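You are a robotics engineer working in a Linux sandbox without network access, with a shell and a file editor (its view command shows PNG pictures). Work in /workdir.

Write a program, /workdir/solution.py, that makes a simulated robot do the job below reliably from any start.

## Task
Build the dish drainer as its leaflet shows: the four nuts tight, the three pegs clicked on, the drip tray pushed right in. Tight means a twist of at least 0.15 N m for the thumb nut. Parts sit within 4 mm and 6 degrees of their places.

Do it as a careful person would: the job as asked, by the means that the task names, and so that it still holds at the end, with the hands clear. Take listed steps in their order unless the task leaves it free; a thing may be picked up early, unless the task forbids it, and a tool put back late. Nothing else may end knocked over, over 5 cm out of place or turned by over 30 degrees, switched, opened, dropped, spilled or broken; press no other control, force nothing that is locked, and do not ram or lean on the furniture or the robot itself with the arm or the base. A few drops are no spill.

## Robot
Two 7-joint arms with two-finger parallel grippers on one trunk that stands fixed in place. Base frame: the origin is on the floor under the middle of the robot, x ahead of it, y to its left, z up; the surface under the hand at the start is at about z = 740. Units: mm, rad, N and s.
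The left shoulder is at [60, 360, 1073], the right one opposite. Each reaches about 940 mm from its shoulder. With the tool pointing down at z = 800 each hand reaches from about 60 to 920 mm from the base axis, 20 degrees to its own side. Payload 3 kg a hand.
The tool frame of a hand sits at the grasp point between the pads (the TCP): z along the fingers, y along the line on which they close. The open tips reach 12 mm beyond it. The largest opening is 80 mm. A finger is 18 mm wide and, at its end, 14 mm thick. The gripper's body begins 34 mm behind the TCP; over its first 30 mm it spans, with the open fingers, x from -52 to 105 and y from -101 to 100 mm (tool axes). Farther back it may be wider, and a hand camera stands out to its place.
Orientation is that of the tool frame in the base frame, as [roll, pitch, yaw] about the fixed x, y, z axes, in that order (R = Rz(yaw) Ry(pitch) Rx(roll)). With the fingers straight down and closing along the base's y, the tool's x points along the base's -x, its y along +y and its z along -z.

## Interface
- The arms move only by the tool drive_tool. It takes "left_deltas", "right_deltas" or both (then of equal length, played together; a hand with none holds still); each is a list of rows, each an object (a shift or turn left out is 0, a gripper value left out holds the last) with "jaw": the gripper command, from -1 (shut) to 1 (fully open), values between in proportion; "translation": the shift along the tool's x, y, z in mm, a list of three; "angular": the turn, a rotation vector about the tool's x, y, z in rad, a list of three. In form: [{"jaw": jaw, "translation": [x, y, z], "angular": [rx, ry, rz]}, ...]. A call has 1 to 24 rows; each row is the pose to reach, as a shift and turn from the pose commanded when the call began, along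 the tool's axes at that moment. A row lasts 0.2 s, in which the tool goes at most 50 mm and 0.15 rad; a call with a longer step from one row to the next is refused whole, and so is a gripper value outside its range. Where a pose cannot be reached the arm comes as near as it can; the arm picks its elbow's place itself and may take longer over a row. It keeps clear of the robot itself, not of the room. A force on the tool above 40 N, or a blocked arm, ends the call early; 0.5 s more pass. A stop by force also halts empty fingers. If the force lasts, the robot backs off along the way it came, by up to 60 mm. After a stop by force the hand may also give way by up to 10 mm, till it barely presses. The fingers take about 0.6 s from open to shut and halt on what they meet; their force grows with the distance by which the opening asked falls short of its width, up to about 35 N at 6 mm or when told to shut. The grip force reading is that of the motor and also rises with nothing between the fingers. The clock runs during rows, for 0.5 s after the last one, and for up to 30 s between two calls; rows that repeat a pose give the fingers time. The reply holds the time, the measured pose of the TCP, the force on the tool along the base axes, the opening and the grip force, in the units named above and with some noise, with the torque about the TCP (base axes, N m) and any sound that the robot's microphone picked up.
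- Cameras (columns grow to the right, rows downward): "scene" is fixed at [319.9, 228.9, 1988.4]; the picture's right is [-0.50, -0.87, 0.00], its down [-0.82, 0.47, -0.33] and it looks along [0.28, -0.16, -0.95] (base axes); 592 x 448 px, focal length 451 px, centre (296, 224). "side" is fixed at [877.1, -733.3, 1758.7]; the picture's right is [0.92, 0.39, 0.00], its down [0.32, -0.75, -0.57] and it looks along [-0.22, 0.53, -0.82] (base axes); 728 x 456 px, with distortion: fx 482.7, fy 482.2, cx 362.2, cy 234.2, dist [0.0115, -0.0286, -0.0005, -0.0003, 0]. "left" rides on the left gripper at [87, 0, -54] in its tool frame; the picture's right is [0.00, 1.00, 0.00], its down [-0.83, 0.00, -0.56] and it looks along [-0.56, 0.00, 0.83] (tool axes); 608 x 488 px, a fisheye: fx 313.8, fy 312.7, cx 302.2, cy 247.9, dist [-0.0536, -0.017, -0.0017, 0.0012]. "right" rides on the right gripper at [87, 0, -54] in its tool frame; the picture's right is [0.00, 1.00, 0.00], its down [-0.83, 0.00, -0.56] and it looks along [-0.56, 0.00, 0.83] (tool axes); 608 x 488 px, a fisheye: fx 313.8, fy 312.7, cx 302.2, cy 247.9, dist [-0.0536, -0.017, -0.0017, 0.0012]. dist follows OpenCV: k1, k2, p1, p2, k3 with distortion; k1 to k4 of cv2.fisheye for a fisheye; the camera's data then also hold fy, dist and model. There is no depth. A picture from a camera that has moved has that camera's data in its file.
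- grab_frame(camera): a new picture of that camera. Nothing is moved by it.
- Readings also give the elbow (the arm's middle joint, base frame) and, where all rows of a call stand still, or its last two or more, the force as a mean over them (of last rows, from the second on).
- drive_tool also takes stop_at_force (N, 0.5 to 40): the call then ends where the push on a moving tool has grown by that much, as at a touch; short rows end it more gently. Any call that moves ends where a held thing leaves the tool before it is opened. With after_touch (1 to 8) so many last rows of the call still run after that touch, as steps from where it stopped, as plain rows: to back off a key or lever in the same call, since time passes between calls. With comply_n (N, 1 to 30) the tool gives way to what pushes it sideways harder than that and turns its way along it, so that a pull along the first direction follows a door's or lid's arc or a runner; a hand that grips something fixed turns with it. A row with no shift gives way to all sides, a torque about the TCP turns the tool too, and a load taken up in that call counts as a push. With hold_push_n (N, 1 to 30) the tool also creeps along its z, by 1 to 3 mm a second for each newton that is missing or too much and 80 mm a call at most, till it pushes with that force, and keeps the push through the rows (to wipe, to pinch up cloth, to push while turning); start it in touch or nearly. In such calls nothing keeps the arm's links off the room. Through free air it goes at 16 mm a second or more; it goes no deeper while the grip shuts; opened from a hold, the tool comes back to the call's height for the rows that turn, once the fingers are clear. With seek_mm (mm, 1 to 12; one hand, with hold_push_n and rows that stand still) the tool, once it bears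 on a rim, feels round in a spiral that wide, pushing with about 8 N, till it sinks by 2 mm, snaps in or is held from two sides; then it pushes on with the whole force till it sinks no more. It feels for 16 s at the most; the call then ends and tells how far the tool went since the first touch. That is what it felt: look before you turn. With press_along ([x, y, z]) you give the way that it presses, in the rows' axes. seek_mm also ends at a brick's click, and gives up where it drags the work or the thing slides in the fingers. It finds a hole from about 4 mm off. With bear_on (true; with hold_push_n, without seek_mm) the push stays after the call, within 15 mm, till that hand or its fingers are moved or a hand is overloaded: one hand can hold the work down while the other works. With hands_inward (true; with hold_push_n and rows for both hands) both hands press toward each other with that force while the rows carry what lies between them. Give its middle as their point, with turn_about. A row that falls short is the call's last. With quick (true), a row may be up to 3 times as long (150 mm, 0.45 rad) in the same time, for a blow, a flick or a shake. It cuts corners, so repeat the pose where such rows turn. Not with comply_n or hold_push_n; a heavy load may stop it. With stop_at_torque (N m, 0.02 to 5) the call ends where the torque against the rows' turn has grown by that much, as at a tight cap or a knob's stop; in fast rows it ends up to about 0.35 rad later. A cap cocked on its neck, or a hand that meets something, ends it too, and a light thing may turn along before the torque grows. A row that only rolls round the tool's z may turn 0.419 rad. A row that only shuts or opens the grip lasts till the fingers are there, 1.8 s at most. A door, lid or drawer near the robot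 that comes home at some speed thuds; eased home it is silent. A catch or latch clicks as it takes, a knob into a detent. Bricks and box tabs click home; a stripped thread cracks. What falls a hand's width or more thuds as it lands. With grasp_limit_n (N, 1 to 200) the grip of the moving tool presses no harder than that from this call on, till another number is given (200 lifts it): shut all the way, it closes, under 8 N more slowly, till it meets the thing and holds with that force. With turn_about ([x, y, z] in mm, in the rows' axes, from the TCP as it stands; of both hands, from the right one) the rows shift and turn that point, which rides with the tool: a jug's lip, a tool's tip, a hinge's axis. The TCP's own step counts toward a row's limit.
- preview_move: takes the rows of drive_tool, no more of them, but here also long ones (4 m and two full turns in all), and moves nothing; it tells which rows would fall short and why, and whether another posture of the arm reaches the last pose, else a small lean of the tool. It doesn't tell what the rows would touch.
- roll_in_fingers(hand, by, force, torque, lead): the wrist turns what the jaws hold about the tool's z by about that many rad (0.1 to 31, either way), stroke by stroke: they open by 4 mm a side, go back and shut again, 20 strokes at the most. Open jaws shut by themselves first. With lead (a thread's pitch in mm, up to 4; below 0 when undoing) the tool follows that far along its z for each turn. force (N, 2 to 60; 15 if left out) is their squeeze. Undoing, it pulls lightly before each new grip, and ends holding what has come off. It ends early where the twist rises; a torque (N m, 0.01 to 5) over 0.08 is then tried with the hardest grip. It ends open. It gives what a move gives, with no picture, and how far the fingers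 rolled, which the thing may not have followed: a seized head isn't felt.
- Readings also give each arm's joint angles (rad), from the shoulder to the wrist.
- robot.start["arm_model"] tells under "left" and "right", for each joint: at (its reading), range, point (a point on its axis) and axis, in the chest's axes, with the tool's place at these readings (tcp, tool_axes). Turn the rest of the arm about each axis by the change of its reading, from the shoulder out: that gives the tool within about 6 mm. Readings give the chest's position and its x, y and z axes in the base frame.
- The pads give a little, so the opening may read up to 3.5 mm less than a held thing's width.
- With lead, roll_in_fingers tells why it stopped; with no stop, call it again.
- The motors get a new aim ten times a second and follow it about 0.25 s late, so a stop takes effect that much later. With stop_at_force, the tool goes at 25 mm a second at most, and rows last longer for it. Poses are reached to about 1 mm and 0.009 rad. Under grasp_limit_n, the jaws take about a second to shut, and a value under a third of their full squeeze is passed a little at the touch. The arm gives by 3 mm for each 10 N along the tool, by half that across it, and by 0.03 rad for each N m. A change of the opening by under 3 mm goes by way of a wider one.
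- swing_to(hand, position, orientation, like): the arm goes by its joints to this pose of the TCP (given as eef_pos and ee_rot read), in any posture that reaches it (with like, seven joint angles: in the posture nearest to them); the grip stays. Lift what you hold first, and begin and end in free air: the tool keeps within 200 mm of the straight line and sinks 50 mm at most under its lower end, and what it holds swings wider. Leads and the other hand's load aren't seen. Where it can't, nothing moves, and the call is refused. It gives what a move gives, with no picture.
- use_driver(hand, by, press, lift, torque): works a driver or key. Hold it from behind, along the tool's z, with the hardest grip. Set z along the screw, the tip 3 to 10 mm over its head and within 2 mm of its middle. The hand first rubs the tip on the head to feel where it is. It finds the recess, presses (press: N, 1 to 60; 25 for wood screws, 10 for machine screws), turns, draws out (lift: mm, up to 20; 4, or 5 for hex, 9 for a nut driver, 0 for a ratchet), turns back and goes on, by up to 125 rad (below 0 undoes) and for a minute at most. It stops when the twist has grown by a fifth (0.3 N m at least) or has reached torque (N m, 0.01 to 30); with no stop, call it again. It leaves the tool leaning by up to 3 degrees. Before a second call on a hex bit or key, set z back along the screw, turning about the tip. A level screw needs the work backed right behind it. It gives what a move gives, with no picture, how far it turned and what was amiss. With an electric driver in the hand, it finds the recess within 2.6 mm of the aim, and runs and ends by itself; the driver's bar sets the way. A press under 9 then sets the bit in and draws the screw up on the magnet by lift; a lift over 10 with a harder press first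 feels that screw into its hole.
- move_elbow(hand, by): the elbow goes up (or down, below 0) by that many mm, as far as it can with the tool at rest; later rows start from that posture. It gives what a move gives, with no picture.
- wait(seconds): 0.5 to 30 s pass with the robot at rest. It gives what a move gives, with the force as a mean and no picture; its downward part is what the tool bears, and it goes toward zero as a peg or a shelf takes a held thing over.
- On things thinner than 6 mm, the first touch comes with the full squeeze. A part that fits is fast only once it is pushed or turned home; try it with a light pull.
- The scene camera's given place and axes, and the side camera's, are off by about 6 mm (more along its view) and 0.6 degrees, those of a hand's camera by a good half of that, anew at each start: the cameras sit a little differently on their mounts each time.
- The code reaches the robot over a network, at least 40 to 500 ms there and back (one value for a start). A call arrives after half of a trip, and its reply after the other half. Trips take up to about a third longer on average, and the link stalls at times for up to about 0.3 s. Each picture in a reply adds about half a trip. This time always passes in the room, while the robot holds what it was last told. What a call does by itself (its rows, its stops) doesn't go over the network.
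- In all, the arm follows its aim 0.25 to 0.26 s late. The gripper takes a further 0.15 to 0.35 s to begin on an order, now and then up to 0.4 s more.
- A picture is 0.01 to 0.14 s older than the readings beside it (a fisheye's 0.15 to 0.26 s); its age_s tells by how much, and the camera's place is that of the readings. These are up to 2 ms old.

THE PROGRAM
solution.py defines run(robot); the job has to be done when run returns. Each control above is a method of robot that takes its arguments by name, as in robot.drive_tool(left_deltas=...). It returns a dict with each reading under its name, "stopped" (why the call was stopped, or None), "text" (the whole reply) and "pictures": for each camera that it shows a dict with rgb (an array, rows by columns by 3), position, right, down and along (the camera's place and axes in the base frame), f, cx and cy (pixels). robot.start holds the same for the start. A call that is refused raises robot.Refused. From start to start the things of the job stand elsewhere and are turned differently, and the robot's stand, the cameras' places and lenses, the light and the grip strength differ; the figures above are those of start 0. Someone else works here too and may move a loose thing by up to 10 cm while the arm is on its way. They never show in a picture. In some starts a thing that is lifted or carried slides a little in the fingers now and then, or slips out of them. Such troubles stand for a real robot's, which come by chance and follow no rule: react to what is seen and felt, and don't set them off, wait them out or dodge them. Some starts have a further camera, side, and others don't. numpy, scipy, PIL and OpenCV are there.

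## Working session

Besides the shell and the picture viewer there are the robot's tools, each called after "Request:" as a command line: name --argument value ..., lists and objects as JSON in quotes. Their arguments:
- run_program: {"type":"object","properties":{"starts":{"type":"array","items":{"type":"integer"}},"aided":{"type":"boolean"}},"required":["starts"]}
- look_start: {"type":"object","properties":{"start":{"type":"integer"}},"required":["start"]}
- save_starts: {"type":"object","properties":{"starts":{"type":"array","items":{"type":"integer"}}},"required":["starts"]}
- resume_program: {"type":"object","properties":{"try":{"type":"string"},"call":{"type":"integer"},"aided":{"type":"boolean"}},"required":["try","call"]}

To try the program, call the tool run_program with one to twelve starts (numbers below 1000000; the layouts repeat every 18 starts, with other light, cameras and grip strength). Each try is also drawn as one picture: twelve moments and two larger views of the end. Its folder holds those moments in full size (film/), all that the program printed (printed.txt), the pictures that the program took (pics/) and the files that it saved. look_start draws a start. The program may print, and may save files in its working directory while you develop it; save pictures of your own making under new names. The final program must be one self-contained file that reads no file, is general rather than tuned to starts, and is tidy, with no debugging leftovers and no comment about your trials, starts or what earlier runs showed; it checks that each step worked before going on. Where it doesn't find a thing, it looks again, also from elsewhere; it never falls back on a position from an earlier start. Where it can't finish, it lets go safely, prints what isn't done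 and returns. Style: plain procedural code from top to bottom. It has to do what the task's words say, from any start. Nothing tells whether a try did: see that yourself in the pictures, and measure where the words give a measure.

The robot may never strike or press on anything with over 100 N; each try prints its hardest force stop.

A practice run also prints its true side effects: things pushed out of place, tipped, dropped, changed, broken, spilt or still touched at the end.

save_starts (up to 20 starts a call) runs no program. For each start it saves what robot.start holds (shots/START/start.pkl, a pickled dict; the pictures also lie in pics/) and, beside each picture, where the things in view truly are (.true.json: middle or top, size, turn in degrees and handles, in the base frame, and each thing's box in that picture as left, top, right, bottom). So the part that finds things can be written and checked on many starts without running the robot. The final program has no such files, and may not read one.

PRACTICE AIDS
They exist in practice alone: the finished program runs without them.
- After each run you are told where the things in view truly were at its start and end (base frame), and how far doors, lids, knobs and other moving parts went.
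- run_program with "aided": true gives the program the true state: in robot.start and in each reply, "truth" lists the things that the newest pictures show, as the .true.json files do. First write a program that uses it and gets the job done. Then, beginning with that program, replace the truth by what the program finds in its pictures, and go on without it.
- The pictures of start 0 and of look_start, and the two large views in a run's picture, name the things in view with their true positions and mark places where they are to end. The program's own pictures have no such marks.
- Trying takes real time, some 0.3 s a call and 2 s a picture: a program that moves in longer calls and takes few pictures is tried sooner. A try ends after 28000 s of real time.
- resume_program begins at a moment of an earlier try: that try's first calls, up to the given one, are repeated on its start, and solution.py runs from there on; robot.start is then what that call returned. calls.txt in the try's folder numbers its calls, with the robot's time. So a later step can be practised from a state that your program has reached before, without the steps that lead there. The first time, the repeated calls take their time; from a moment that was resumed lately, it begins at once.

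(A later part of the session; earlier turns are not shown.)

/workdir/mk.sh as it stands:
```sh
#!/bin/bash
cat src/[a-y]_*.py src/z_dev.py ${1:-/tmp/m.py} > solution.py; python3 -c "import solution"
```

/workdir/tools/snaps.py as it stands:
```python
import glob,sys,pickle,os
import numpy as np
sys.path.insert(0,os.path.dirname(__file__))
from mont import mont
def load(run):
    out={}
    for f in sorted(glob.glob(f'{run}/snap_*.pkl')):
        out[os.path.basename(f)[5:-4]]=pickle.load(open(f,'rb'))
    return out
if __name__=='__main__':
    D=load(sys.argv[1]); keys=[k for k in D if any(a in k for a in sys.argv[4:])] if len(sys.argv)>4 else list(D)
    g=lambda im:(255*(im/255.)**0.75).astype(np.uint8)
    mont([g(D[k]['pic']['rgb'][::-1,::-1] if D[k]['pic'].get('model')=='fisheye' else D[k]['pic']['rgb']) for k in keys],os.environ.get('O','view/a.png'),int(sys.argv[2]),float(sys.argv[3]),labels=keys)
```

```bash
cd /workdir; cat src/g_steps.py; cat src/z_dev.py
```

```text
# ---------------------------------------------------------------- the steps of the leaflet

# The room that the drainer, its cup holder and the tray's way into it take up, in the frame's axes.
SITE = np.array([(-152, 152, -113, 97, 0, 1), (140, 209, -49, 49, 0, 1), (-121, 121, -317, -85, 0, 1)], float)
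ELBOW_ROOM = {'nut': 62, 'peg': 62, 'cup': 40, 'post': 40, 'holder': 25, 'tray': 20, 'basket': 20}
TRAY_PATH = [shift(0, -200, 30), shift(0, -200, 5), shift(0, -155, 5)]
TRAY_SLIDE = [shift(y=y) for y in (-160, -100, -70, -40, 0)]
TIGHT = 0.23  # N m
THREAD = 1.0  # mm for each turn


def site_costs(sites, slack=0):
    """How badly each of these poses suits the frame, and for each the small parts that would have to make room."""
    feet = np.array([[x, y, 0, 1] for x in (-140, 0, 140) for y in (-85, 0, 85)])
    lane = np.array([[x, y, 0, 1] for x in (-121, 0, 121) for y in (-160, -220, -280, -317)])
    feet, lane = (sites @ feet.T).transpose(0, 2, 1), (sites @ lane.T).transpose(0, 2, 1)
    clear = np.minimum(on_map('off_boards', feet).min(1) - 12, on_map('off_boards', lane).min(1))
    firm = np.maximum(on_map('off_table', feet).max(1) + 10, on_map('off_table', lane[:, ::4]).max(1) - 25)
    costs = np.where((clear > 14 - slack) & (firm < slack), np.maximum(30 - clear, 0) / 15 + np.maximum(firm + 25, 0) / 25, np.inf)
    blockers = [[] for _ in sites]
    for thing in others(S['frame']):
        points = points_of([thing]) * [1, 1, 0]
        points = points[np.unique(np.round(points / 15), axis=0, return_index=True)[1]]
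        for k in np.flatnonzero(np.isfinite(costs)):
            if gap_to_boxes((points - spot(sites[k]) * [1, 1, 0]) @ sites[k, :3, :3], SITE) < ELBOW_ROOM[thing['kind']] - slack:
                costs[k] += 1.5 if thing['kind'] in ('nut', 'peg', 'cup') else np.inf
                blockers[k].append(thing)
    return costs, blockers


def choose_site():
    """The pose for the frame, its front toward the robot, in which the rest of the work is easiest."""
    sites = np.array([shift(x, y, S['table']) @ turn(z=yaw)
                      for x in range(520, 760, 25) for y in range(-140, 150, 14) for yaw in range(-108, -71, 9)])
    costs, blockers = site_costs(sites)
    costs += np.abs(sites[:, 0, 3] - 570) / 100 + np.abs(sites[:, 0, 0]) * 1.5
    best = (np.inf, None)
    for k in np.argsort(costs)[:40]:
        if costs[k] >= best[0]:
            break
        things = others(S['frame'], *blockers[k]) + [{'kind': 'frame', 'pose': sites[k]}]

        def ease(hand, kind, paths, styles):
            poses = np.array([T @ spin @ way['grip'] for way in styles for spin in spins(kind)[::1 + SYMMETRY[kind] // 8] for T in paths])
            rest = [thing for thing in things if thing['kind'] != kind]
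            return effort(hand, sites[k] @ poses, styles[0]['wide'], rest).reshape(-1, len(paths)).max(1).min()

        cost = costs[k] + ease('left', 'tray', TRAY_PATH, STYLES['tray'][4::9])
        cost += min(ease(hand, 'tray', TRAY_SLIDE, TRAY_PUSH) for hand in SIDE)
        cost += ease('right', 'cup', SEATS['cup'], STYLES['cup'][:9])
        for seat in SEATS['nut']:
            cost += min(ease(hand, 'nut', [SEATS['basket'][0] @ seat], STYLES['nut'][:1]) + (hand == 'left') for hand in SIDE)
        best = min(best, (cost, k), key=lambda item: item[0])
    if best[1] is None:
        raise Trouble('there is no room to build in')
    return sites[best[1]], blockers[best[1]]


def place_frame():
    """Stands the frame where there is room to slide the tray in from its front."""
    frame = S['frame']
    S['site'], blockers = choose_site()
    for thing in blockers:
        set_aside(thing)
    if not take(frame, [[S['site'], raised(S['site'], lift('frame'))]]):
        raise Trouble('the frame is out of reach')
    put_down(S['site'])
    frame['pose'] = S['site']
    locate(frame)
    if lean(frame['pose']) > 1 or site_costs(frame['pose'][None], 10)[0][0] == np.inf:
        raise Trouble('the frame does not stand where it should')
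    frame['pose'] = shift(*spot(frame['pose'])[:2], S['table']) @ turn(z=heading(frame['pose']))
    S['site'] = frame['pose']


def start_tray():
    """Leads the tray by its side wall between the front legs, as far as the hand has room."""
    frame, tray = S['frame'], loose('tray')[0]
    if not take(tray, [frame['pose'] @ np.array(TRAY_PATH)]):
        raise Trouble('the tray cannot be brought to the frame')
    hand = S['hand']
    hover(frame, TRAY_PATH[1], 12)
    stages = np.array([frame['pose'] @ shift(0, y, 5) for y in range(-200, -99, 5)])
    room = np.isfinite(effort(hand, stages @ tray['grip'], 20, others(tray))) & (trial(hand, stages @ tray['grip'], 20, [frame])[1] > 10)
    goal = stages[max(np.cumprod(room).sum() - 1, 9)]
    start, end = stages[0] @ tray['grip'], goal @ tray['grip']
    move(hand, start, stride=5, rest=1, stop_at_force=4)
    settle(hand, start, apply(inv(tray['grip']), [0, 85, 0]), within=0.4)
    move(hand, end, stride=5, rest=1, stop_at_force=5)
    if apart(tool(hand), end)[0] > 20:
        move(hand, start, stride=10)
        raise Trouble('the tray does not go in between the legs')
    move(hand, raised(aim(hand), -8), stride=2, rest=1, stop_at_force=2.5)
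    release()
    tray.update(seat=0, pose=raised(goal, -5))


def seen_on_seat(thing):
    """Looks at a mounted part.  Gives its pose in its seat's axes, or None if it isn't seen there."""
    kind = thing['kind']
    point = TRAY_HANDLE if kind == 'tray' else MIDDLE[kind]
    pics = views(apply(thing['pose'], point), 200, thing)
    if not follow_drainer(pics):
        locate_drainer()
        pics = views(apply(thing['pose'], point), 200, thing)
    pics = unhidden(pics, thing)
    T = fit(pics, kind, thing['pose'], ON_TABLE if kind == 'tray' else LEVEL, (10, 6, 4, 2, 2))
    if agreement(pics, kind, T) < 0.45:
        return None
    thing['pose'] = T
    return inv(base_of(kind)['pose'] @ SEATS[kind][thing['seat']]) @ T


def push_tray():
    """Pushes the tray by its handle up to the stop at the back of the frame.  Tells whether it was felt to stop there."""
    frame, tray = S['frame'], mounted('tray')[0]
    out = (inv(frame['pose']) @ tray['pose'])[1, 3] - 8
    path = np.array([frame['pose'] @ shift(y=y) for y in np.linspace(out, 0, 7)])
    way = plan(dict(tray, pose=path[0]), [path], TRAY_PUSH, lifted=False, things=others(tray))
    if not way:
        raise Trouble('the handle of the tray is out of reach')
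    hand, G = way['hand'], way['style']['grip']
    travel(hand, path[0] @ G @ shift(z=-STANDOFF), way['style']['wide'])
    stopped = move(hand, path[0] @ G, stride=12, rest=1, stop_at_force=4)
    if not stopped:
        stopped = (move(hand, frame['pose'] @ shift(y=-6) @ G, stride=5, stop_at_force=4)
                   or move(hand, frame['pose'] @ shift(y=5) @ G, stride=1.2, rest=2, stop_at_force=3))
    reached = (inv(frame['pose']) @ tool(hand) @ inv(G))[1, 3]
    tray['pose'] = frame['pose'] @ shift(y=np.clip(reached, out + 8, 1))
    move(hand, frame['pose'] @ shift(y=reached - 5) @ G @ shift(z=-STANDOFF), stride=15)
    return stopped and reached > -1.5


def fit_tray():
    """Starts the tray if it is still loose, and sees to it that it is right in."""
    if loose('tray'):
        start_tray()
    for _ in range(3):
        offset = seen_on_seat(mounted('tray')[0])
        if offset is not None and offset[1, 3] > -2 or push_tray():
            return
    raise Trouble('the tray does not go right in')


def base_of(kind):
    return mounted('basket')[0] if kind in ('nut', 'peg') else S['frame']


def fetch(kind, seats):
    """Picks up a part of this kind for one of these seats, making room first if need be.  Gives the way."""
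    paths = [[raised(base_of(kind)['pose'] @ seat, z) for z in (4 * (kind == 'nut'), lift(kind))] for seat in seats]
    parts = sorted(loose(kind), key=lambda thing: (lean(thing['pose']) < 45, thing['pose'][0, 3]))
    for thing in parts:
        way = take(thing, paths)
        if way:
            return way
    if kind in ('post', 'basket'):
        raise Trouble('the %s is out of reach' % kind)
    for thing in sorted(loose('nut', 'peg', 'cup'), key=lambda thing: apart(thing['pose'], parts[0]['pose'])[0]):
        if plan(thing, [[place] for place in free_places(thing)]):
            set_aside(thing)
            break
    raise Trouble('the %s had to be given room first' % kind)


def mount(kind):
    """Brings one more part of this kind onto a free seat."""
    free = [k for k in range(NUMBER[kind]) if k not in [thing['seat'] for thing in mounted(kind)]]
    way = fetch(kind, [SEATS[kind][k] for k in free])
    hand, thing, seat = S['hand'], S['load'], SEATS[kind][free[way['path']]] @ way['spin']
    for _ in range(3):
        goal = hover(base_of(kind), seat, ENTRY[kind] + (8 if kind == 'basket' else 20))
        if sink(goal) and (kind != 'peg' or click_on(goal)):
            break
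        move(hand, raised(aim(hand), ENTRY[kind] + 8 - height_over(goal)), stride=8)
    else:
        raise Trouble('the %s does not go into its place' % kind)
    thing['seat'] = free[way['path']]
    if kind == 'nut' and way['style'] is STYLES['nut'][0]:
        S['load'] = None
        return
    release()
    if kind in ('nut', 'peg'):
        return
    thing['pose'] = goal
    offset = seen_on_seat(thing)
    if offset is None or np.linalg.norm(spot(offset)) > 3.3:
        del thing['seat']
        raise Trouble('the %s does not sit in its place' % kind)


def click_on(goal):
    """Presses the peg down its pin.  Tells whether it has clicked home."""
    hand = S['hand']
    for limit in (13, 20):
        move(hand, raised(aim(hand), -height_over(goal) - limit / 3), stride=1.5, rest=2, stop_at_force=limit)
        if 'heard' in S['reading']['text'] and height_over(goal) < 6:
            return True
    regard()
    return height_over(goal) < 2


def twist(hand):
    """The torque with which the nut resists being tightened."""
    return -np.dot(S['reading'][hand + '_moment'], tool(hand)[:3, 2])


def roll(hand, angle, down=0.0, regrip=False, **options):
    """Rolls the hand about its axis, with a nut or (to grip it anew) round it.  Tells why it stopped, or None."""
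    count = int(abs(angle) / 0.41) + 1
    rows = [{'translation': [0, 0, down * k / count], 'angular': [0, 0, angle * k / count]} for k in range(1, count + 1)]
    if regrip:
        rows = [{'jaw': 35 / 40 - 1}] + rows + [rows[-1], dict(rows[-1], jaw=-1)]
    stopped = call('drive_tool', **{hand + '_deltas': rows}, **options)
    S['aim'][hand] = tool(hand)
    return stopped


def fit_nut():
    """Puts one more nut on its stud, runs it down stroke by stroke, and makes it tight."""
    if all('tight' in thing for thing in mounted('nut')):
        mount('nut')
    nut = next(thing for thing in mounted('nut') if 'tight' not in thing)
    seat = base_of('nut')['pose'] @ SEATS['nut'][nut['seat']]
    if opening(S['hand']) > 30:
        if seen_on_seat(nut) is None:
            del nut['seat']
            raise Trouble('the nut has not stayed on its stud')
        seat = base_of('nut')['pose'] @ SEATS['nut'][nut['seat']]
        nut['pose'] = shift(*spot(nut['pose']))
        way = plan(nut, [[nut['pose']]], STYLES['nut'][:1], lifted=False)
        if not way:
            raise Trouble('the nut is out of reach on its stud')
        close_on(nut, way)
    hand = S['hand']
    sense = np.sign(np.dot(S['robot'].start['arm_model'][hand]['axis'][6], S['robot'].start['arm_model'][hand]['tool_axes'][2]))
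    first, last = np.sort(sense * np.array(S['robot'].start['arm_model'][hand]['range'][6])) + [0.3, -0.3]
    centre, preload = spot(tool(hand)), 0.8
    for _ in range(16):
        room = last - sense * S['reading'][hand + '_joint angles'][6]
        down = min(room / (2 * np.pi) * THREAD + preload, tool(hand)[2, 3] - seat[2, 3] - 13.5)
        stopped = room > 0.3 and roll(hand, room, down, stop_at_torque=0.1)
        preload *= room <= 0.3
        room = last - sense * S['reading'][hand + '_joint angles'][6]
        if not stopped or room < 1.4:
            roll(hand, -2 if stopped else room - (last - first), regrip=True, grasp_limit_n=12)
            settle(hand, placed(pointing(heading(tool(hand) @ inv(pointing(0)))), [*centre[:2], tool(hand)[2, 3]]), within=1.0, tries=1)
        if stopped and make_tight(hand):
            break
    else:
        raise Trouble('the nut does not get tight')
    nut.update(tight=True, pose=seat)
    S['load'] = nut
    release()
    nut['pose'] = seat


def make_tight(hand):
    """Turns a seated nut on in small steps with the hardest grip.  Tells whether the twist has risen enough."""
    grip(hand, 0, grasp_limit_n=200)
    twists = [0, 0]
    for _ in range(20):
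        roll(hand, 0.06)
        twists.append(twist(hand))
        if np.mean(twists[-2:]) > TIGHT:
            return True
    return False


def inspect():
    """Looks at every part on the drainer.  Gives the names of those that are not in their places."""
    offsets = [(thing['kind'], seen_on_seat(thing)) for thing in mounted('cup', 'nut', 'peg')]
    return [kind for kind, offset in offsets if offset is None or np.linalg.norm(spot(offset)) > 4]


def recover():
    """Gets the hand clear after a mishap, and puts back what it holds."""
    hand, load = S['hand'], S['load']
    if load and 'seat' in load:
        release()
    elif load:
        put_down(load['home'])
    else:
        if 5 < opening(hand) < 30:
            grip(hand, opening(hand) + 15)
        if tool(hand)[2, 3] < CEILING - STANDOFF:
            move(hand, aim(hand) @ shift(z=-STANDOFF / 2), stride=10, stop_at_force=10)


def persist(step, *arguments):
    """Does a step, and begins it anew if something goes wrong."""
    for attempt in range(5):
        try:
            if attempt:
                recover()
            return step(*arguments)
        except Trouble as trouble:
            print('Setback: %s.' % trouble)
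    raise Trouble


def build():
    persist(survey)
    persist(place_frame)
    persist(fit_tray)
    persist(mount, 'cup')
    while loose('post'):
        persist(mount, 'post')
    persist(mount, 'basket')
    while loose('nut'):
        persist(fit_nut)
    while loose('peg'):
        persist(mount, 'peg')
    persist(fit_tray)
    for kind in persist(inspect):
        print('Not done: a %s is not seen in its place.' % kind)


def run(robot):
    S.update(robot=robot, reading=robot.start, table=740.0, clouds={}, things=[], load=None, hand='left')
    S['aim'] = {hand: tool(hand) for hand in SIDE}
    try:
        build()
    except Trouble:
        print('Not done:', ', '.join(thing['kind'] for thing in loose(*SEATS)) or 'the last step')
        try:
            recover()
        except Trouble as trouble:
            print(trouble)
    park()

import pickle, time, sys, traceback
np.set_printoptions(suppress=True, linewidth=200, precision=2)
L, R = 'left', 'right'
ORIGIN = {'drainer frame': (-28.5, 0, -36), 'drainer drip tray': (0, 16, -12), 'upper basket': (0, 8.5, -26.3), 'drainer cutlery cup': (0, 0, -50),
          'square post': (0, 0, -83.5), 'thumb nut': (0, 0, -9.4), 'glass peg': (0, 0, -31)}
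KIND = {'drainer frame': 'frame', 'drainer drip tray': 'tray', 'upper basket': 'basket', 'drainer cutlery cup': 'cup', 'square post': 'post', 'thumb nut': 'nut', 'glass peg': 'peg'}
def truth(name, T=None):
    out = []
    for t in T or S['robot'].start['truth']:
        if name in t['name'] and t['name'] in ORIGIN:
            P = shift(*t['centre']) @ turn(z=t['yaw']) @ shift(*ORIGIN[t['name']]); P[2, 3] = t['foot_top_z'][0]; out.append(P)
    return out
def pp(T): return '%s y%.1f t%s' % (spot(T).round(1), heading(T), np.degrees(np.arcsin(np.clip(T[:2, 2], -1, 1))).round(1))
def now(): return '%6.1f #%d' % (S['reading']['time_s'], S.get('calls', 0))
def log(*a): print(now(), '  ' * S.get('depth', 0), *a)
def true_near(thing):
    c = middle(thing); T = [t for t in S.get('truth', []) if KIND.get(t['name']) == thing['kind']]
    if not T: return ''
    t = min(T, key=lambda t: np.linalg.norm(t['centre'] - c)); o = -np.array(ORIGIN[t['name']])
    return 'ERR %s y%.0f tilt %s' % ((apply(thing['pose'], o) - t['centre']).round(1), wrap(heading(thing['pose']) - t['yaw'], 360 / SYMMETRY[thing['kind']]), t['tilt'])
def wrapped(name, before=None, after=None, nest=False):
    f = globals()[name]
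    def g(*a, **k):
        if before: before(*a, **k)
        S['depth'] = S.get('depth', 0) + nest
        try: r = f(*a, **k)
        finally: S['depth'] = S.get('depth', 0) - nest
        if after: after(r, *a, **k)
        return r
    globals()[name] = g
def _called(r, name, **k):
    t = S['reading']['text']; h = S['hand']
    rd = S['reading']; rows = k.get(h + '_deltas', [])
    with open('calls.log', 'a') as f:
        print(now(), sys._getframe(2).f_code.co_name, '<'.join(fr.name for fr in traceback.extract_stack()[-4:-12:-1] if fr.name not in ('g', 'follow', 'drive', 'persist', 'build', 'run')), name, h[0], len(rows), rows and np.round(rows[-1].get('translation', 0), 1), {a: b for a, b in k.items() if 'deltas' not in a},
              'STOP ' + r[:90] if r else '', spot(tool(h)), 'F', force(h), 'M', rd[h + '_moment'], 'w', opening(h), 'q', np.round(rd[h + '_joint angles'], 2), 'e', np.round(rd[h + '_elbow']), file=f)
    extra = [l for l in t.split('\n') if l and not l.startswith(('stops so far', 'stopped', 'left_', 'right_', 'chest', 'time', 'truth', 'left joints', 'right joints'))]
    if (r and not any(w in r for w in ('force on the tool changed', 'torque grew'))) or extra: log('!', name, (r or '')[:230], extra, spot(tool(h)), force(h))
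def _count(*a, **k): S['calls'] = S.get('calls', 0) + 1
wrapped('call', _count, _called)
_prepared = prepared
def picture(hand):
    _count(); r = S['robot'].grab_frame(camera=hand); S['truth'] = r.get('truth', [])
    pic = prepared(hand, r['pictures'][hand], S['reading'])
    with open('shot_%04d.pkl' % S['calls'], 'wb') as f:
        pickle.dump({'pic': {k: v for k, v in r['pictures'][hand].items() if k != 'rgb'}, 'png': cv2.imencode('.png', pic['rgb'])[1], 'hand': hand, 'truth': S['truth'],
                     'read': {k: v for k, v in S['reading'].items() if k not in ('pictures', 'truth')},
                     'S': {k: S.get(k) for k in ('mount', 'things', 'load', 'frame', 'table', 'calibrated', 'neutral', 'hand')}}, f)
    return pic
def checkpoint(step, *a):
    log('==', step.__name__, *a); S['step'] = step.__name__, a, len(mounted('peg'))
    with open('state_%04d.pkl' % S.get('calls', 0), 'wb') as f:
        pickle.dump({k: v for k, v in S.items() if k not in ('robot', 'reading', 'clouds', 'truth')}, f)
wrapped('persist', checkpoint)
wrapped('calibrate', None, lambda r, pics: log('calibrated', pp(S['frame']['pose']), {h: (m * [1, 1, 1, 1e3, 1e3, 1e3]).round(1) for h, m in S['mount'].items()}))
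wrapped('search', None, lambda r, kind, *a: log('found', kind, [pp(t['pose']) for t in r]))
wrapped('choose_site', None, lambda r: log('site', pp(r[0]), [t['kind'] for t in r[1]]))
wrapped('locate', None, lambda r, t: log('located', t['kind'], pp(t['pose']), '%.2f' % agreement(r, t['kind'], t['pose']), true_near(t)))
wrapped('find_again', lambda t: log('FIND AGAIN', t['kind']))
wrapped('locate_drainer', lambda: log('LOCATE DRAINER'))
wrapped('set_aside', lambda t: log('set aside', t['kind']), nest=True)
wrapped('recover', lambda: log('RECOVER'), nest=True)
def _closed(r, t, way):
    G = way['style']['grip']; log('closed', way['hand'], t['kind'], 'cost %.1f' % way['cost'], 'pitch %.0f' % (180 - lean(G)), 'w', opening(way['hand']), 'path', way['path'])
wrapped('close_on', None, _closed)
def _regard0(): S['g0'] = S['load']['pose']
wrapped('regard', _regard0, lambda r: log('regard', pp(inv(S['g0']) @ S['load']['pose']) if S['g0'] is not S['load']['pose'] else 'same', '%.2f' % agreement(r, S['load']['kind'], S['load']['pose']), true_near(S['load'])))
def _follow0(pics): S['f0'] = S['frame']['pose']
wrapped('follow_drainer', _follow0, lambda r, pics: log('drainer', pp(inv(S['f0']) @ S['frame']['pose']) if r else 'NOT SEEN', len(pics)))
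wrapped('lower', None, lambda r, goal, *a: log('lowered', pp(inv(goal) @ S['load']['pose']), force(S['hand']), bool(S['reading']['stopped'])))
wrapped('click_on', None, lambda r, goal: log('clicked', r, pp(inv(goal) @ S['load']['pose']), force(S['hand'])))
wrapped('push_tray', None, lambda r: log('pushed', r, S['hand'], pp(inv(S['frame']['pose']) @ mounted('tray')[0]['pose'])))
wrapped('seen_on_seat', None, lambda r, t: log('on seat', t['kind'], 'NOT SEEN' if r is None else pp(r), true_near(t)))
def _rolled(r, hand, angle, down=0, regrip=False, **k):
    j = S['reading'][hand + '_joint angles'][6]
    if not regrip: S['turned'] = S.get('turned', 0) + abs(j - S['j0'])
    if r: log('roll stopped', '%.1f' % S['turned'], spot(tool(hand)), force(hand), S['reading'][hand + '_moment'])
wrapped('roll', lambda hand, *a, **k: S.update(j0=S['reading'][hand + '_joint angles'][6]), _rolled)
wrapped('make_tight', None, lambda r, hand: log('tight', r, 'turned %.1f' % S.pop('turned', 0), 'twist %.2f' % twist(hand), spot(tool(hand)), force(hand)))
```

```bash
cd /workdir; cut -c1-220 runs/023_start12/printed.txt | head -120; cat tools/dev.py; cat tools/res.sh; cat /tmp/m0.py
```

```text
   0.0 #0  == survey
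  80.1 #35  calibrated [476.3 -68.7 739.8] y-22.1 t[0. 0.] {'right': array([ 1.6,  0.7,  3.3, -0.9,  6.7,  1.2]), 'left': array([ 0.9, -1. , -5.6, -9.5, -3.2,  1.6])}
  80.1 #35  found basket ['[632.6 339.7 748. ] y-92.0 t[0.1 0. ]']
  80.1 #35  found tray ['[399.7 348.1 749.9] y88.0 t[-0.2  0.1]']
  80.1 #35  found cup ['[ 522.5 -349.3  748.2] y-24.8 t[ 0. -0.]']
  80.1 #35  found post ['[ 640.6 -340.1  747.8] y2.0 t[0.3 0. ]', '[ 640.1 -430.4  747.8] y1.0 t[0.3 0.3]', '[ 720.6 -340.7  747.8] y89.9 t[0.1 0.2]', '[ 720.8 -431.3  747.8] y-1.7 t[-0.3  0.6]']
  80.1 #35  found peg ['[ 445.1 -431.9  747.8] y0.0 t[0. 0.]', '[ 424.8 -353.5  747.8] y0.0 t[0. 0.]', '[ 506.9 -461.2  747.8] y0.0 t[0. 0.]']
 112.4 #41  found nut ['[ 322.6 -405.   747.8] y0.0 t[0. 0.]', '[ 337.1 -291.9  747.8] y0.0 t[0. 0.]', '[ 391.2 -450.6  747.8] y0.0 t[0. 0.]', '[ 448.6 -595.3  739.8] y0.0 t[0. 0.]']
 112.4 #41  == place_frame
 112.4 #41  site [570.  -42.  739.8] y-90.0 t[0. 0.] []
 124.1 #45  located frame [476.  -68.6 740.2] y-22.1 t[0.1 0.1] 0.99 ERR [ 0.5 -0.3  0.2] y-0 tilt 0
 134.5 #49  closed right frame cost 0.3 pitch 12 w 3.8 path 0
 138.9 #51  regard [  0.1  11.8 -17.6] y-0.1 t[ -0.1 -13.1] 0.91 ERR [ 0.1 -0.3  0.6] y-0 tilt 13
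 164.2 #60  located frame [568.3 -42.1 740.2] y-90.1 t[0.1 0.1] 0.97 ERR [ 0.3 -0.6  0.2] y-0 tilt 0
 164.2 #60  == fit_tray
 181.5 #67  located tray [399.3 348.1 749.4] y-92.1 t[0. 0.] 0.97 ERR [0.3 0.6 1.4] y-0 tilt 0
 194.9 #72  closed left tray cost 1.0 pitch 18 w 2.7 path 0
 197.7 #74  regard [-1.3  0.8 -1.3] y-0.0 t[ 1.6 -0.6] 0.97 ERR [0.6 1.1 2.3] y0 tilt 2
 206.6 #78  regard [ 0.5  0.3 -3.3] y-0.1 t[-0.9  1. ] 0.88 ERR [2.1 1.  0.7] y-0 tilt 1
 206.6 #78  drainer NOT SEEN 1
 206.6 #78  LOCATE DRAINER
 219.5 #83  drainer [0.1 0.3 0. ] y-0.1 t[0. 0.] 2
 228.2 #86  regard [ 0.2 -0.6 -1.3] y-0.2 t[-0.1  0.6] 0.89 ERR [ 1.8  1.  -0.7] y-1 tilt 1
 228.2 #86  drainer NOT SEEN 1
 252.4 #97  drainer [-0.4 -0.1  0. ] y0.1 t[0. 0.] 2
 252.4 #97  on seat tray [   1.4 -146.     0. ] y0.3 t[0. 0.] ERR [ 0.6  0.7 -0.2] y0 tilt 0
 274.3 #104  pushed True left [0.  0.4 0. ] y-0.0 t[0. 0.]
 274.3 #104  == mount cup
 289.0 #110  located cup [ 522.9 -349.3  747.9] y-25.4 t[-0.   0.2] 0.92 ERR [-0.2 -0.1 -0.1] y1 tilt 0
 300.1 #114  closed right cup cost 0.3 pitch 0 w 56.1 path 0
 304.2 #116  regard [-0.6  0.1 -0.2] y-0.1 t[ 0.4 -0.6] 0.89 ERR [ 0.4 -0.5  0.1] y0 tilt 0
 309.7 #118  regard [-0.   0.   0.6] y-0.0 t[0. 0.] 0.76 ERR [-0.1  0.4 -0.1] y-0 tilt 0
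 309.7 #118  drainer [ 0.3 -0.2  0. ] y-0.1 t[0. 0.] 1
 318.9 #121  lowered [ 0.6 -0.5  1.2] y-0.0 t[ 0.  -0.1] [-0.5  0.1  0. ] True
 329.6 #127  drainer [ 0.2 -0.3  0. ] y0.0 t[0. 0.] 2
 329.6 #127  on seat cup [-0.3  0.4  1. ] y179.9 t[0. 0.] ERR [ 0.3 -0.3  0.4] y-0 tilt 0
 329.6 #127  == mount post
 339.8 #131  located post [ 640.6 -430.   747.8] y-0.2 t[-0.3 -0. ] 0.75 ERR [ 0.1 -0.   0.3] y-0 tilt 0
 356.4 #139  closed right post cost 1.3 pitch 0 w 11.5 path 3
 360.1 #141  regard same 0.82 ERR [-0.1 -0.3 -0.1] y-0 tilt 0
 364.4 #143  regard same 0.94 ERR [ 0.4 -0.   0. ] y-0 tilt 0
 364.4 #143  drainer [ 0.1  0.2 -0. ] y-0.1 t[0. 0.] 1
 376.6 #149  lowered [-0.4 -0.6 -0.1] y-0.3 t[-0.1 -0.2] [ 0.3 -0.6  0.4] True
 387.5 #155  drainer [-0.3  0.1  0. ] y0.1 t[0. 0.] 2
 387.5 #155  on seat post [-0.  -0.4 -0.2] y179.8 t[0. 0.] ERR [-0.3  0.   0.1] y-0 tilt 0
 387.5 #155  == mount post
 396.2 #159  located post [ 641.1 -339.9  747.8] y1.2 t[-0.1  0.2] 0.59 ERR [-0.   0.4  0.3] y1 tilt 0
 409.4 #166  closed right post cost 0.1 pitch 0 w 11.6 path 1
 413.1 #168  regard same 0.85 ERR [-0.   0.3 -0.1] y0 tilt 0
 417.9 #170  regard same 0.72 ERR [ 0.3  0.2 -0.2] y-0 tilt 0
 417.9 #170  drainer [ 0.7 -0.1  0. ] y0.2 t[0. 0.] 1
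 427.6 #174  lowered [0.1 0.1 0. ] y0.2 t[-0. -0.] [-0.1  0.4  0.6] True
 438.2 #180  drainer [-0.4  0.2  0. ] y-0.2 t[0. 0.] 2
 438.2 #180  on seat post [-0.2 -0.3 -0.1] y178.0 t[0. 0.] ERR [ 0.1 -0.2  0.2] y-2 tilt 0
 438.2 #180  == mount post
 446.5 #184  located post [ 720.9 -340.1  747.8] y-1.8 t[0. 0.] 0.69 ERR [-0.1 -0.1  0.3] y-2 tilt 0
 458.9 #188  closed right post cost 0.8 pitch 0 w 11.8 path 0
 462.6 #190  regard [-2.5  0.1  0.5] y-0.3 t[1.3 0.2] 0.92 ERR [0.4 1.  0.7] y0 tilt 0
 473.9 #193  regard same 0.89 ERR [0.5 0.  0.4] y-1 tilt 2
 473.9 #193  drainer [ 0.5 -0.4 -0. ] y-0.1 t[0. 0.] 1
 475.7 #195  regard same 0.90 ERR [ 0.6 -0.7 -0. ] y-0 tilt 1
 475.7 #195  drainer [ 0.1 -0.   0. ] y0.1 t[0. 0.] 1
 485.2 #201  lowered [-1.1 -0.  39.2] y-0.1 t[ 0.2 -0.1] [-0.1 -0.1 -0.3] True
 506.9 #202  ! drive_tool  ['the right tool went since the first touch: [0.7, 1.6, -0.4]'] [655.5  99.5 909.4] [0.07 0.35 3.5 ]
 517.7 #208  drainer [-0.7  0.5  0. ] y-0.3 t[0. 0.] 2
 517.7 #208  on seat post [-0.3  0.3 -0.3] y-90.0 t[0. 0.] ERR [-0.4 -0.3 -1. ] y-0 tilt 0
 517.7 #208  == mount post
 528.5 #212  located post [ 720.6 -430.3  747.8] y-1.1 t[0.1 0.1] 0.66 ERR [ 0.7 -0.1  0.3] y-1 tilt 0
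 540.4 #218  closed right post cost 0.2 pitch 0 w 11.5 path 0
 544.2 #220  regard same 0.78 ERR [ 1.2 -0.2 -0.2] y-0 tilt 0
 550.1 #222  regard same 0.84 ERR [ 0.8  0.4 -0.5] y-0 tilt 0
 550.1 #222  drainer [0.1 0.6 0. ] y-0.1 t[0. 0.] 1
 562.2 #228  lowered [-0.3  0.7  0.1] y-0.1 t[ 0.1 -0. ] [ 0.4 -0.5  0.8] True
 573.3 #234  drainer [-0.5 -0.3  0. ] y0.0 t[0. 0.] 2
 573.3 #234  on seat post [-0.4 -0.3 -0.1] y91.3 t[0. 0.] ERR [0.5 0.1 0.3] y1 tilt 0
 573.3 #234  == mount basket
 585.9 #239  located basket [632.8 340.  748.1] y-92.0 t[0.1 0.1] 1.00 ERR [0.4 0.4 0.4] y-0 tilt 0
 600.5 #245  closed left basket cost 0.3 pitch 8 w 2.9 path 0
 603.4 #247  regard [0.7 0.9 0.2] y0.0 t[ 0.1 -0. ] 0.93 ERR [-0.2 -0.   0.3] y0 tilt 0
 610.8 #250  regard same 0.12 ERR [ 14.9 -26.4   6.3] y-21 tilt 6
 610.8 #250  drainer NOT SEEN 1
 610.8 #250  LOCATE DRAINER
 621.3 #254  drainer NOT SEEN 2
 621.3 #254  FIND AGAIN frame
Setback: the left hand did not get to its place (None).
 624.5 #255  RECOVER
 626.3 #256    ! drive_tool stopped in row 5 (left hand): the force on the tool passed its limit at 49 N (the readings are from after the stop); the commanded pose is now the measured one [] [511.2 -41.6 964.8] [ 0.4  1.
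Setback: the left hand did not get to its place (stopped in row 5 (left hand): the force on the tool passed its limit at 49 N (the readings are from after the stop); the commanded pose is now the measured one).
 626.3 #256  RECOVER
 628.4 #257    ! drive_tool stopped in row 7 (left hand): the force on the tool passed its limit at 44 N (the readings are from after the stop); the commanded pose is now the measured one [] [532.1   3.  964.9] [-0.3 -0.
Setback: the left hand did not get to its place (stopped in row 7 (left hand): the force on the tool passed its limit at 44 N (the readings are from after the stop); the commanded pose is now the measured one).
 628.4 #257  RECOVER
 630.6 #258    ! drive_tool stopped in row 6 (left hand): the force on the tool passed its limit at 44 N (the readings are from after the stop); the commanded pose is now the measured one [] [551.4  52.7 963.9] [ 0.4  0.
Setback: the left hand did not get to its place (stopped in row 6 (left hand): the force on the tool passed its limit at 44 N (the readings are from after the stop); the commanded pose is now the measured one).
 630.6 #258  RECOVER
 647.3 #266    lowered [-0.1  0.3  0.7] y0.1 t[-0.2  0. ] [-0.9  0.7 -2.7] True
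 658.9 #272  located basket [633.5 342.8 748.1] y-92.0 t[0.1 0. ] 1.00 ERR [0.  0.1 0.4] y0 tilt 0
 675.1 #280  closed left basket cost 0.3 pitch 8 w 2.9 path 0
 678.0 #282  regard [-0.3  0.7 -0.1] y0.1 t[0.  0.1] 0.96 ERR [ 0.2  0.  -0.1] y0 tilt 1
 685.2 #285  regard [-0.   0.1 -0.2] y0.1 t[-0.2  0.1] 0.95 ERR [0.1 0.  0.6] y0 tilt 0
 685.2 #285  drainer NOT SEEN 1
 685.2 #285  LOCATE DRAINER
 695.3 #289  drainer NOT SEEN 2
 695.3 #289  FIND AGAIN frame
 716.7 #297  ! drive_tool  ['heard: thud'] [633.2 -93.6 956. ] [ 3.6  4.5 -2.1]
Setback: the left hand did not get to its place (None).
Not done: basket, peg, peg, peg, nut, nut, nut, nut
 747.7 #306  RECOVER
 765.9 #314    lowered [-0.3 -0.4  0.6] y-0.1 t[-0.  -0.4] [ 1.8 -0.8  0. ] True
import sys,pickle,types,time,glob,os
sys.path.insert(0,'/workdir'); sys.path.insert(0,'/workdir/tools')
from solution import *
import solution
from snaps import load
from mont import mont
START0=pickle.load(open('/workdir/shots/0/start.pkl','rb'))
S.update(mount={L:np.zeros(6),R:np.zeros(6)},calibrated=True,clouds={},table=740.0,things=[],load=None,hand=R,robot=types.SimpleNamespace(start=START0),reading=START0)
def pics_of(run,*names):
    D=load(run); out=[]
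    for k,d in D.items():
        if not names or any(n in k for n in names):
            if 'mount' in d: S['mount']=dict(d['mount'])
            p=prepared(d['pic']['hand'],d['pic'],d['read']); p['name']=k; out.append(p)
    return out
def shot(run,n,state=True):
    """picture number n (call number) of a run; restores the state of that moment"""
    d=pickle.load(open(f'/workdir/runs/{run}/shot_{n:04d}.pkl','rb'))
    if state: S.update(d['S']); S['reading']=d['read']; S['truth']=d['truth']
    p=prepared(d['hand'],dict(d['pic'],rgb=cv2.imdecode(d['png'],1)),d['read']); p['name']=f'{run} {n}'; p['truth']=d['truth']
    return p
def shots(run,a=0,b=9999): return [n for n in sorted(int(f[-8:-4]) for f in glob.glob(f'/workdir/runs/{run}/shot_*.pkl')) if a<=n<=b]
def restore(run,n):
    k=max(int(f[-8:-4]) for f in glob.glob(f'/workdir/runs/{run}/state_*.pkl') if int(f[-8:-4])<=n)
    S.update(pickle.load(open(f'/workdir/runs/{run}/state_{k:04d}.pkl','rb')))
def draw(pic,items,size=None,zoom=2,reach=2.5):
    im=cv2.resize((255*(pic['rgb']/255.)**0.75).astype(np.uint8),None,fx=zoom,fy=zoom,interpolation=cv2.INTER_CUBIC); allp=[]
    for kind,T in items:
        if kind=='holder': continue
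        m=matches(pic,kind,T,reach)
        for px,o,f in zip(m['pixel'],m['offset'],m['found']):
            c=(0,255,0) if f and abs(o)<1.3 else (255,0,0)
            x,y=np.round((px+.5)*zoom-.5).astype(int); im[max(y,0):y+1+(zoom>2),max(x,0):x+1+(zoom>2)]=c
        allp.append(m['pixel'])
    if size:
        P=np.vstack(allp+[np.zeros((0,2))]); c=(P.min(0)+P.max(0))/2*zoom if len(P) else np.array([300,240])*zoom
        x=int(np.clip(c[0]-size/2,0,im.shape[1]-size)); y=int(np.clip(c[1]-size/2,0,im.shape[0]-size)); im=im[y:y+size,x:x+size]
    return np.ascontiguousarray(im[::-1,::-1])
STARTS=(0,1,2,4,5,7,9,10,11,13,15,16)
def true_of(run):
    T=pickle.load(open(run+'/truth.pkl','rb'))
    return [{'kind':KIND[n],'pose':P} for n in KIND for P in truth(n,T)]
def calibrated(s,*names):
    S['calibrated']=True
    run=f'runs/020_start{s}'; pics=pics_of(run,*names); S['mount']=dict(pickle.load(open('tools/mounts.pkl','rb'))[s][0])
    return pics,true_of(run)
#!/bin/bash
# tools/res.sh RUN CALL [extra.py]: build a solution.py that goes on from that saved step
f=$(printf "/workdir/runs/%s/state_%04d.pkl" $1 $2); ls $f || exit 1
cat > /tmp/mr.py <<F
_build, _persist = build, persist
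def persist(step, *a):
    if 'wait_for' in S:
        if (step.__name__, a, len(mounted('peg'))) != S['wait_for'] and not (step.__name__, a) in (('mount', ('post',)), ('fit_nut', ()), ('mount', ('peg',))): return []
        del S['wait_for']
    return _persist(step, *a)
def build():
    S.update(pickle.load(open('$f', 'rb'))); S['wait_for'] = S['step']
    _build()
F
cat $3 /dev/null >> /tmp/mr.py
cd /workdir; ./mk.sh /tmp/mr.py
```

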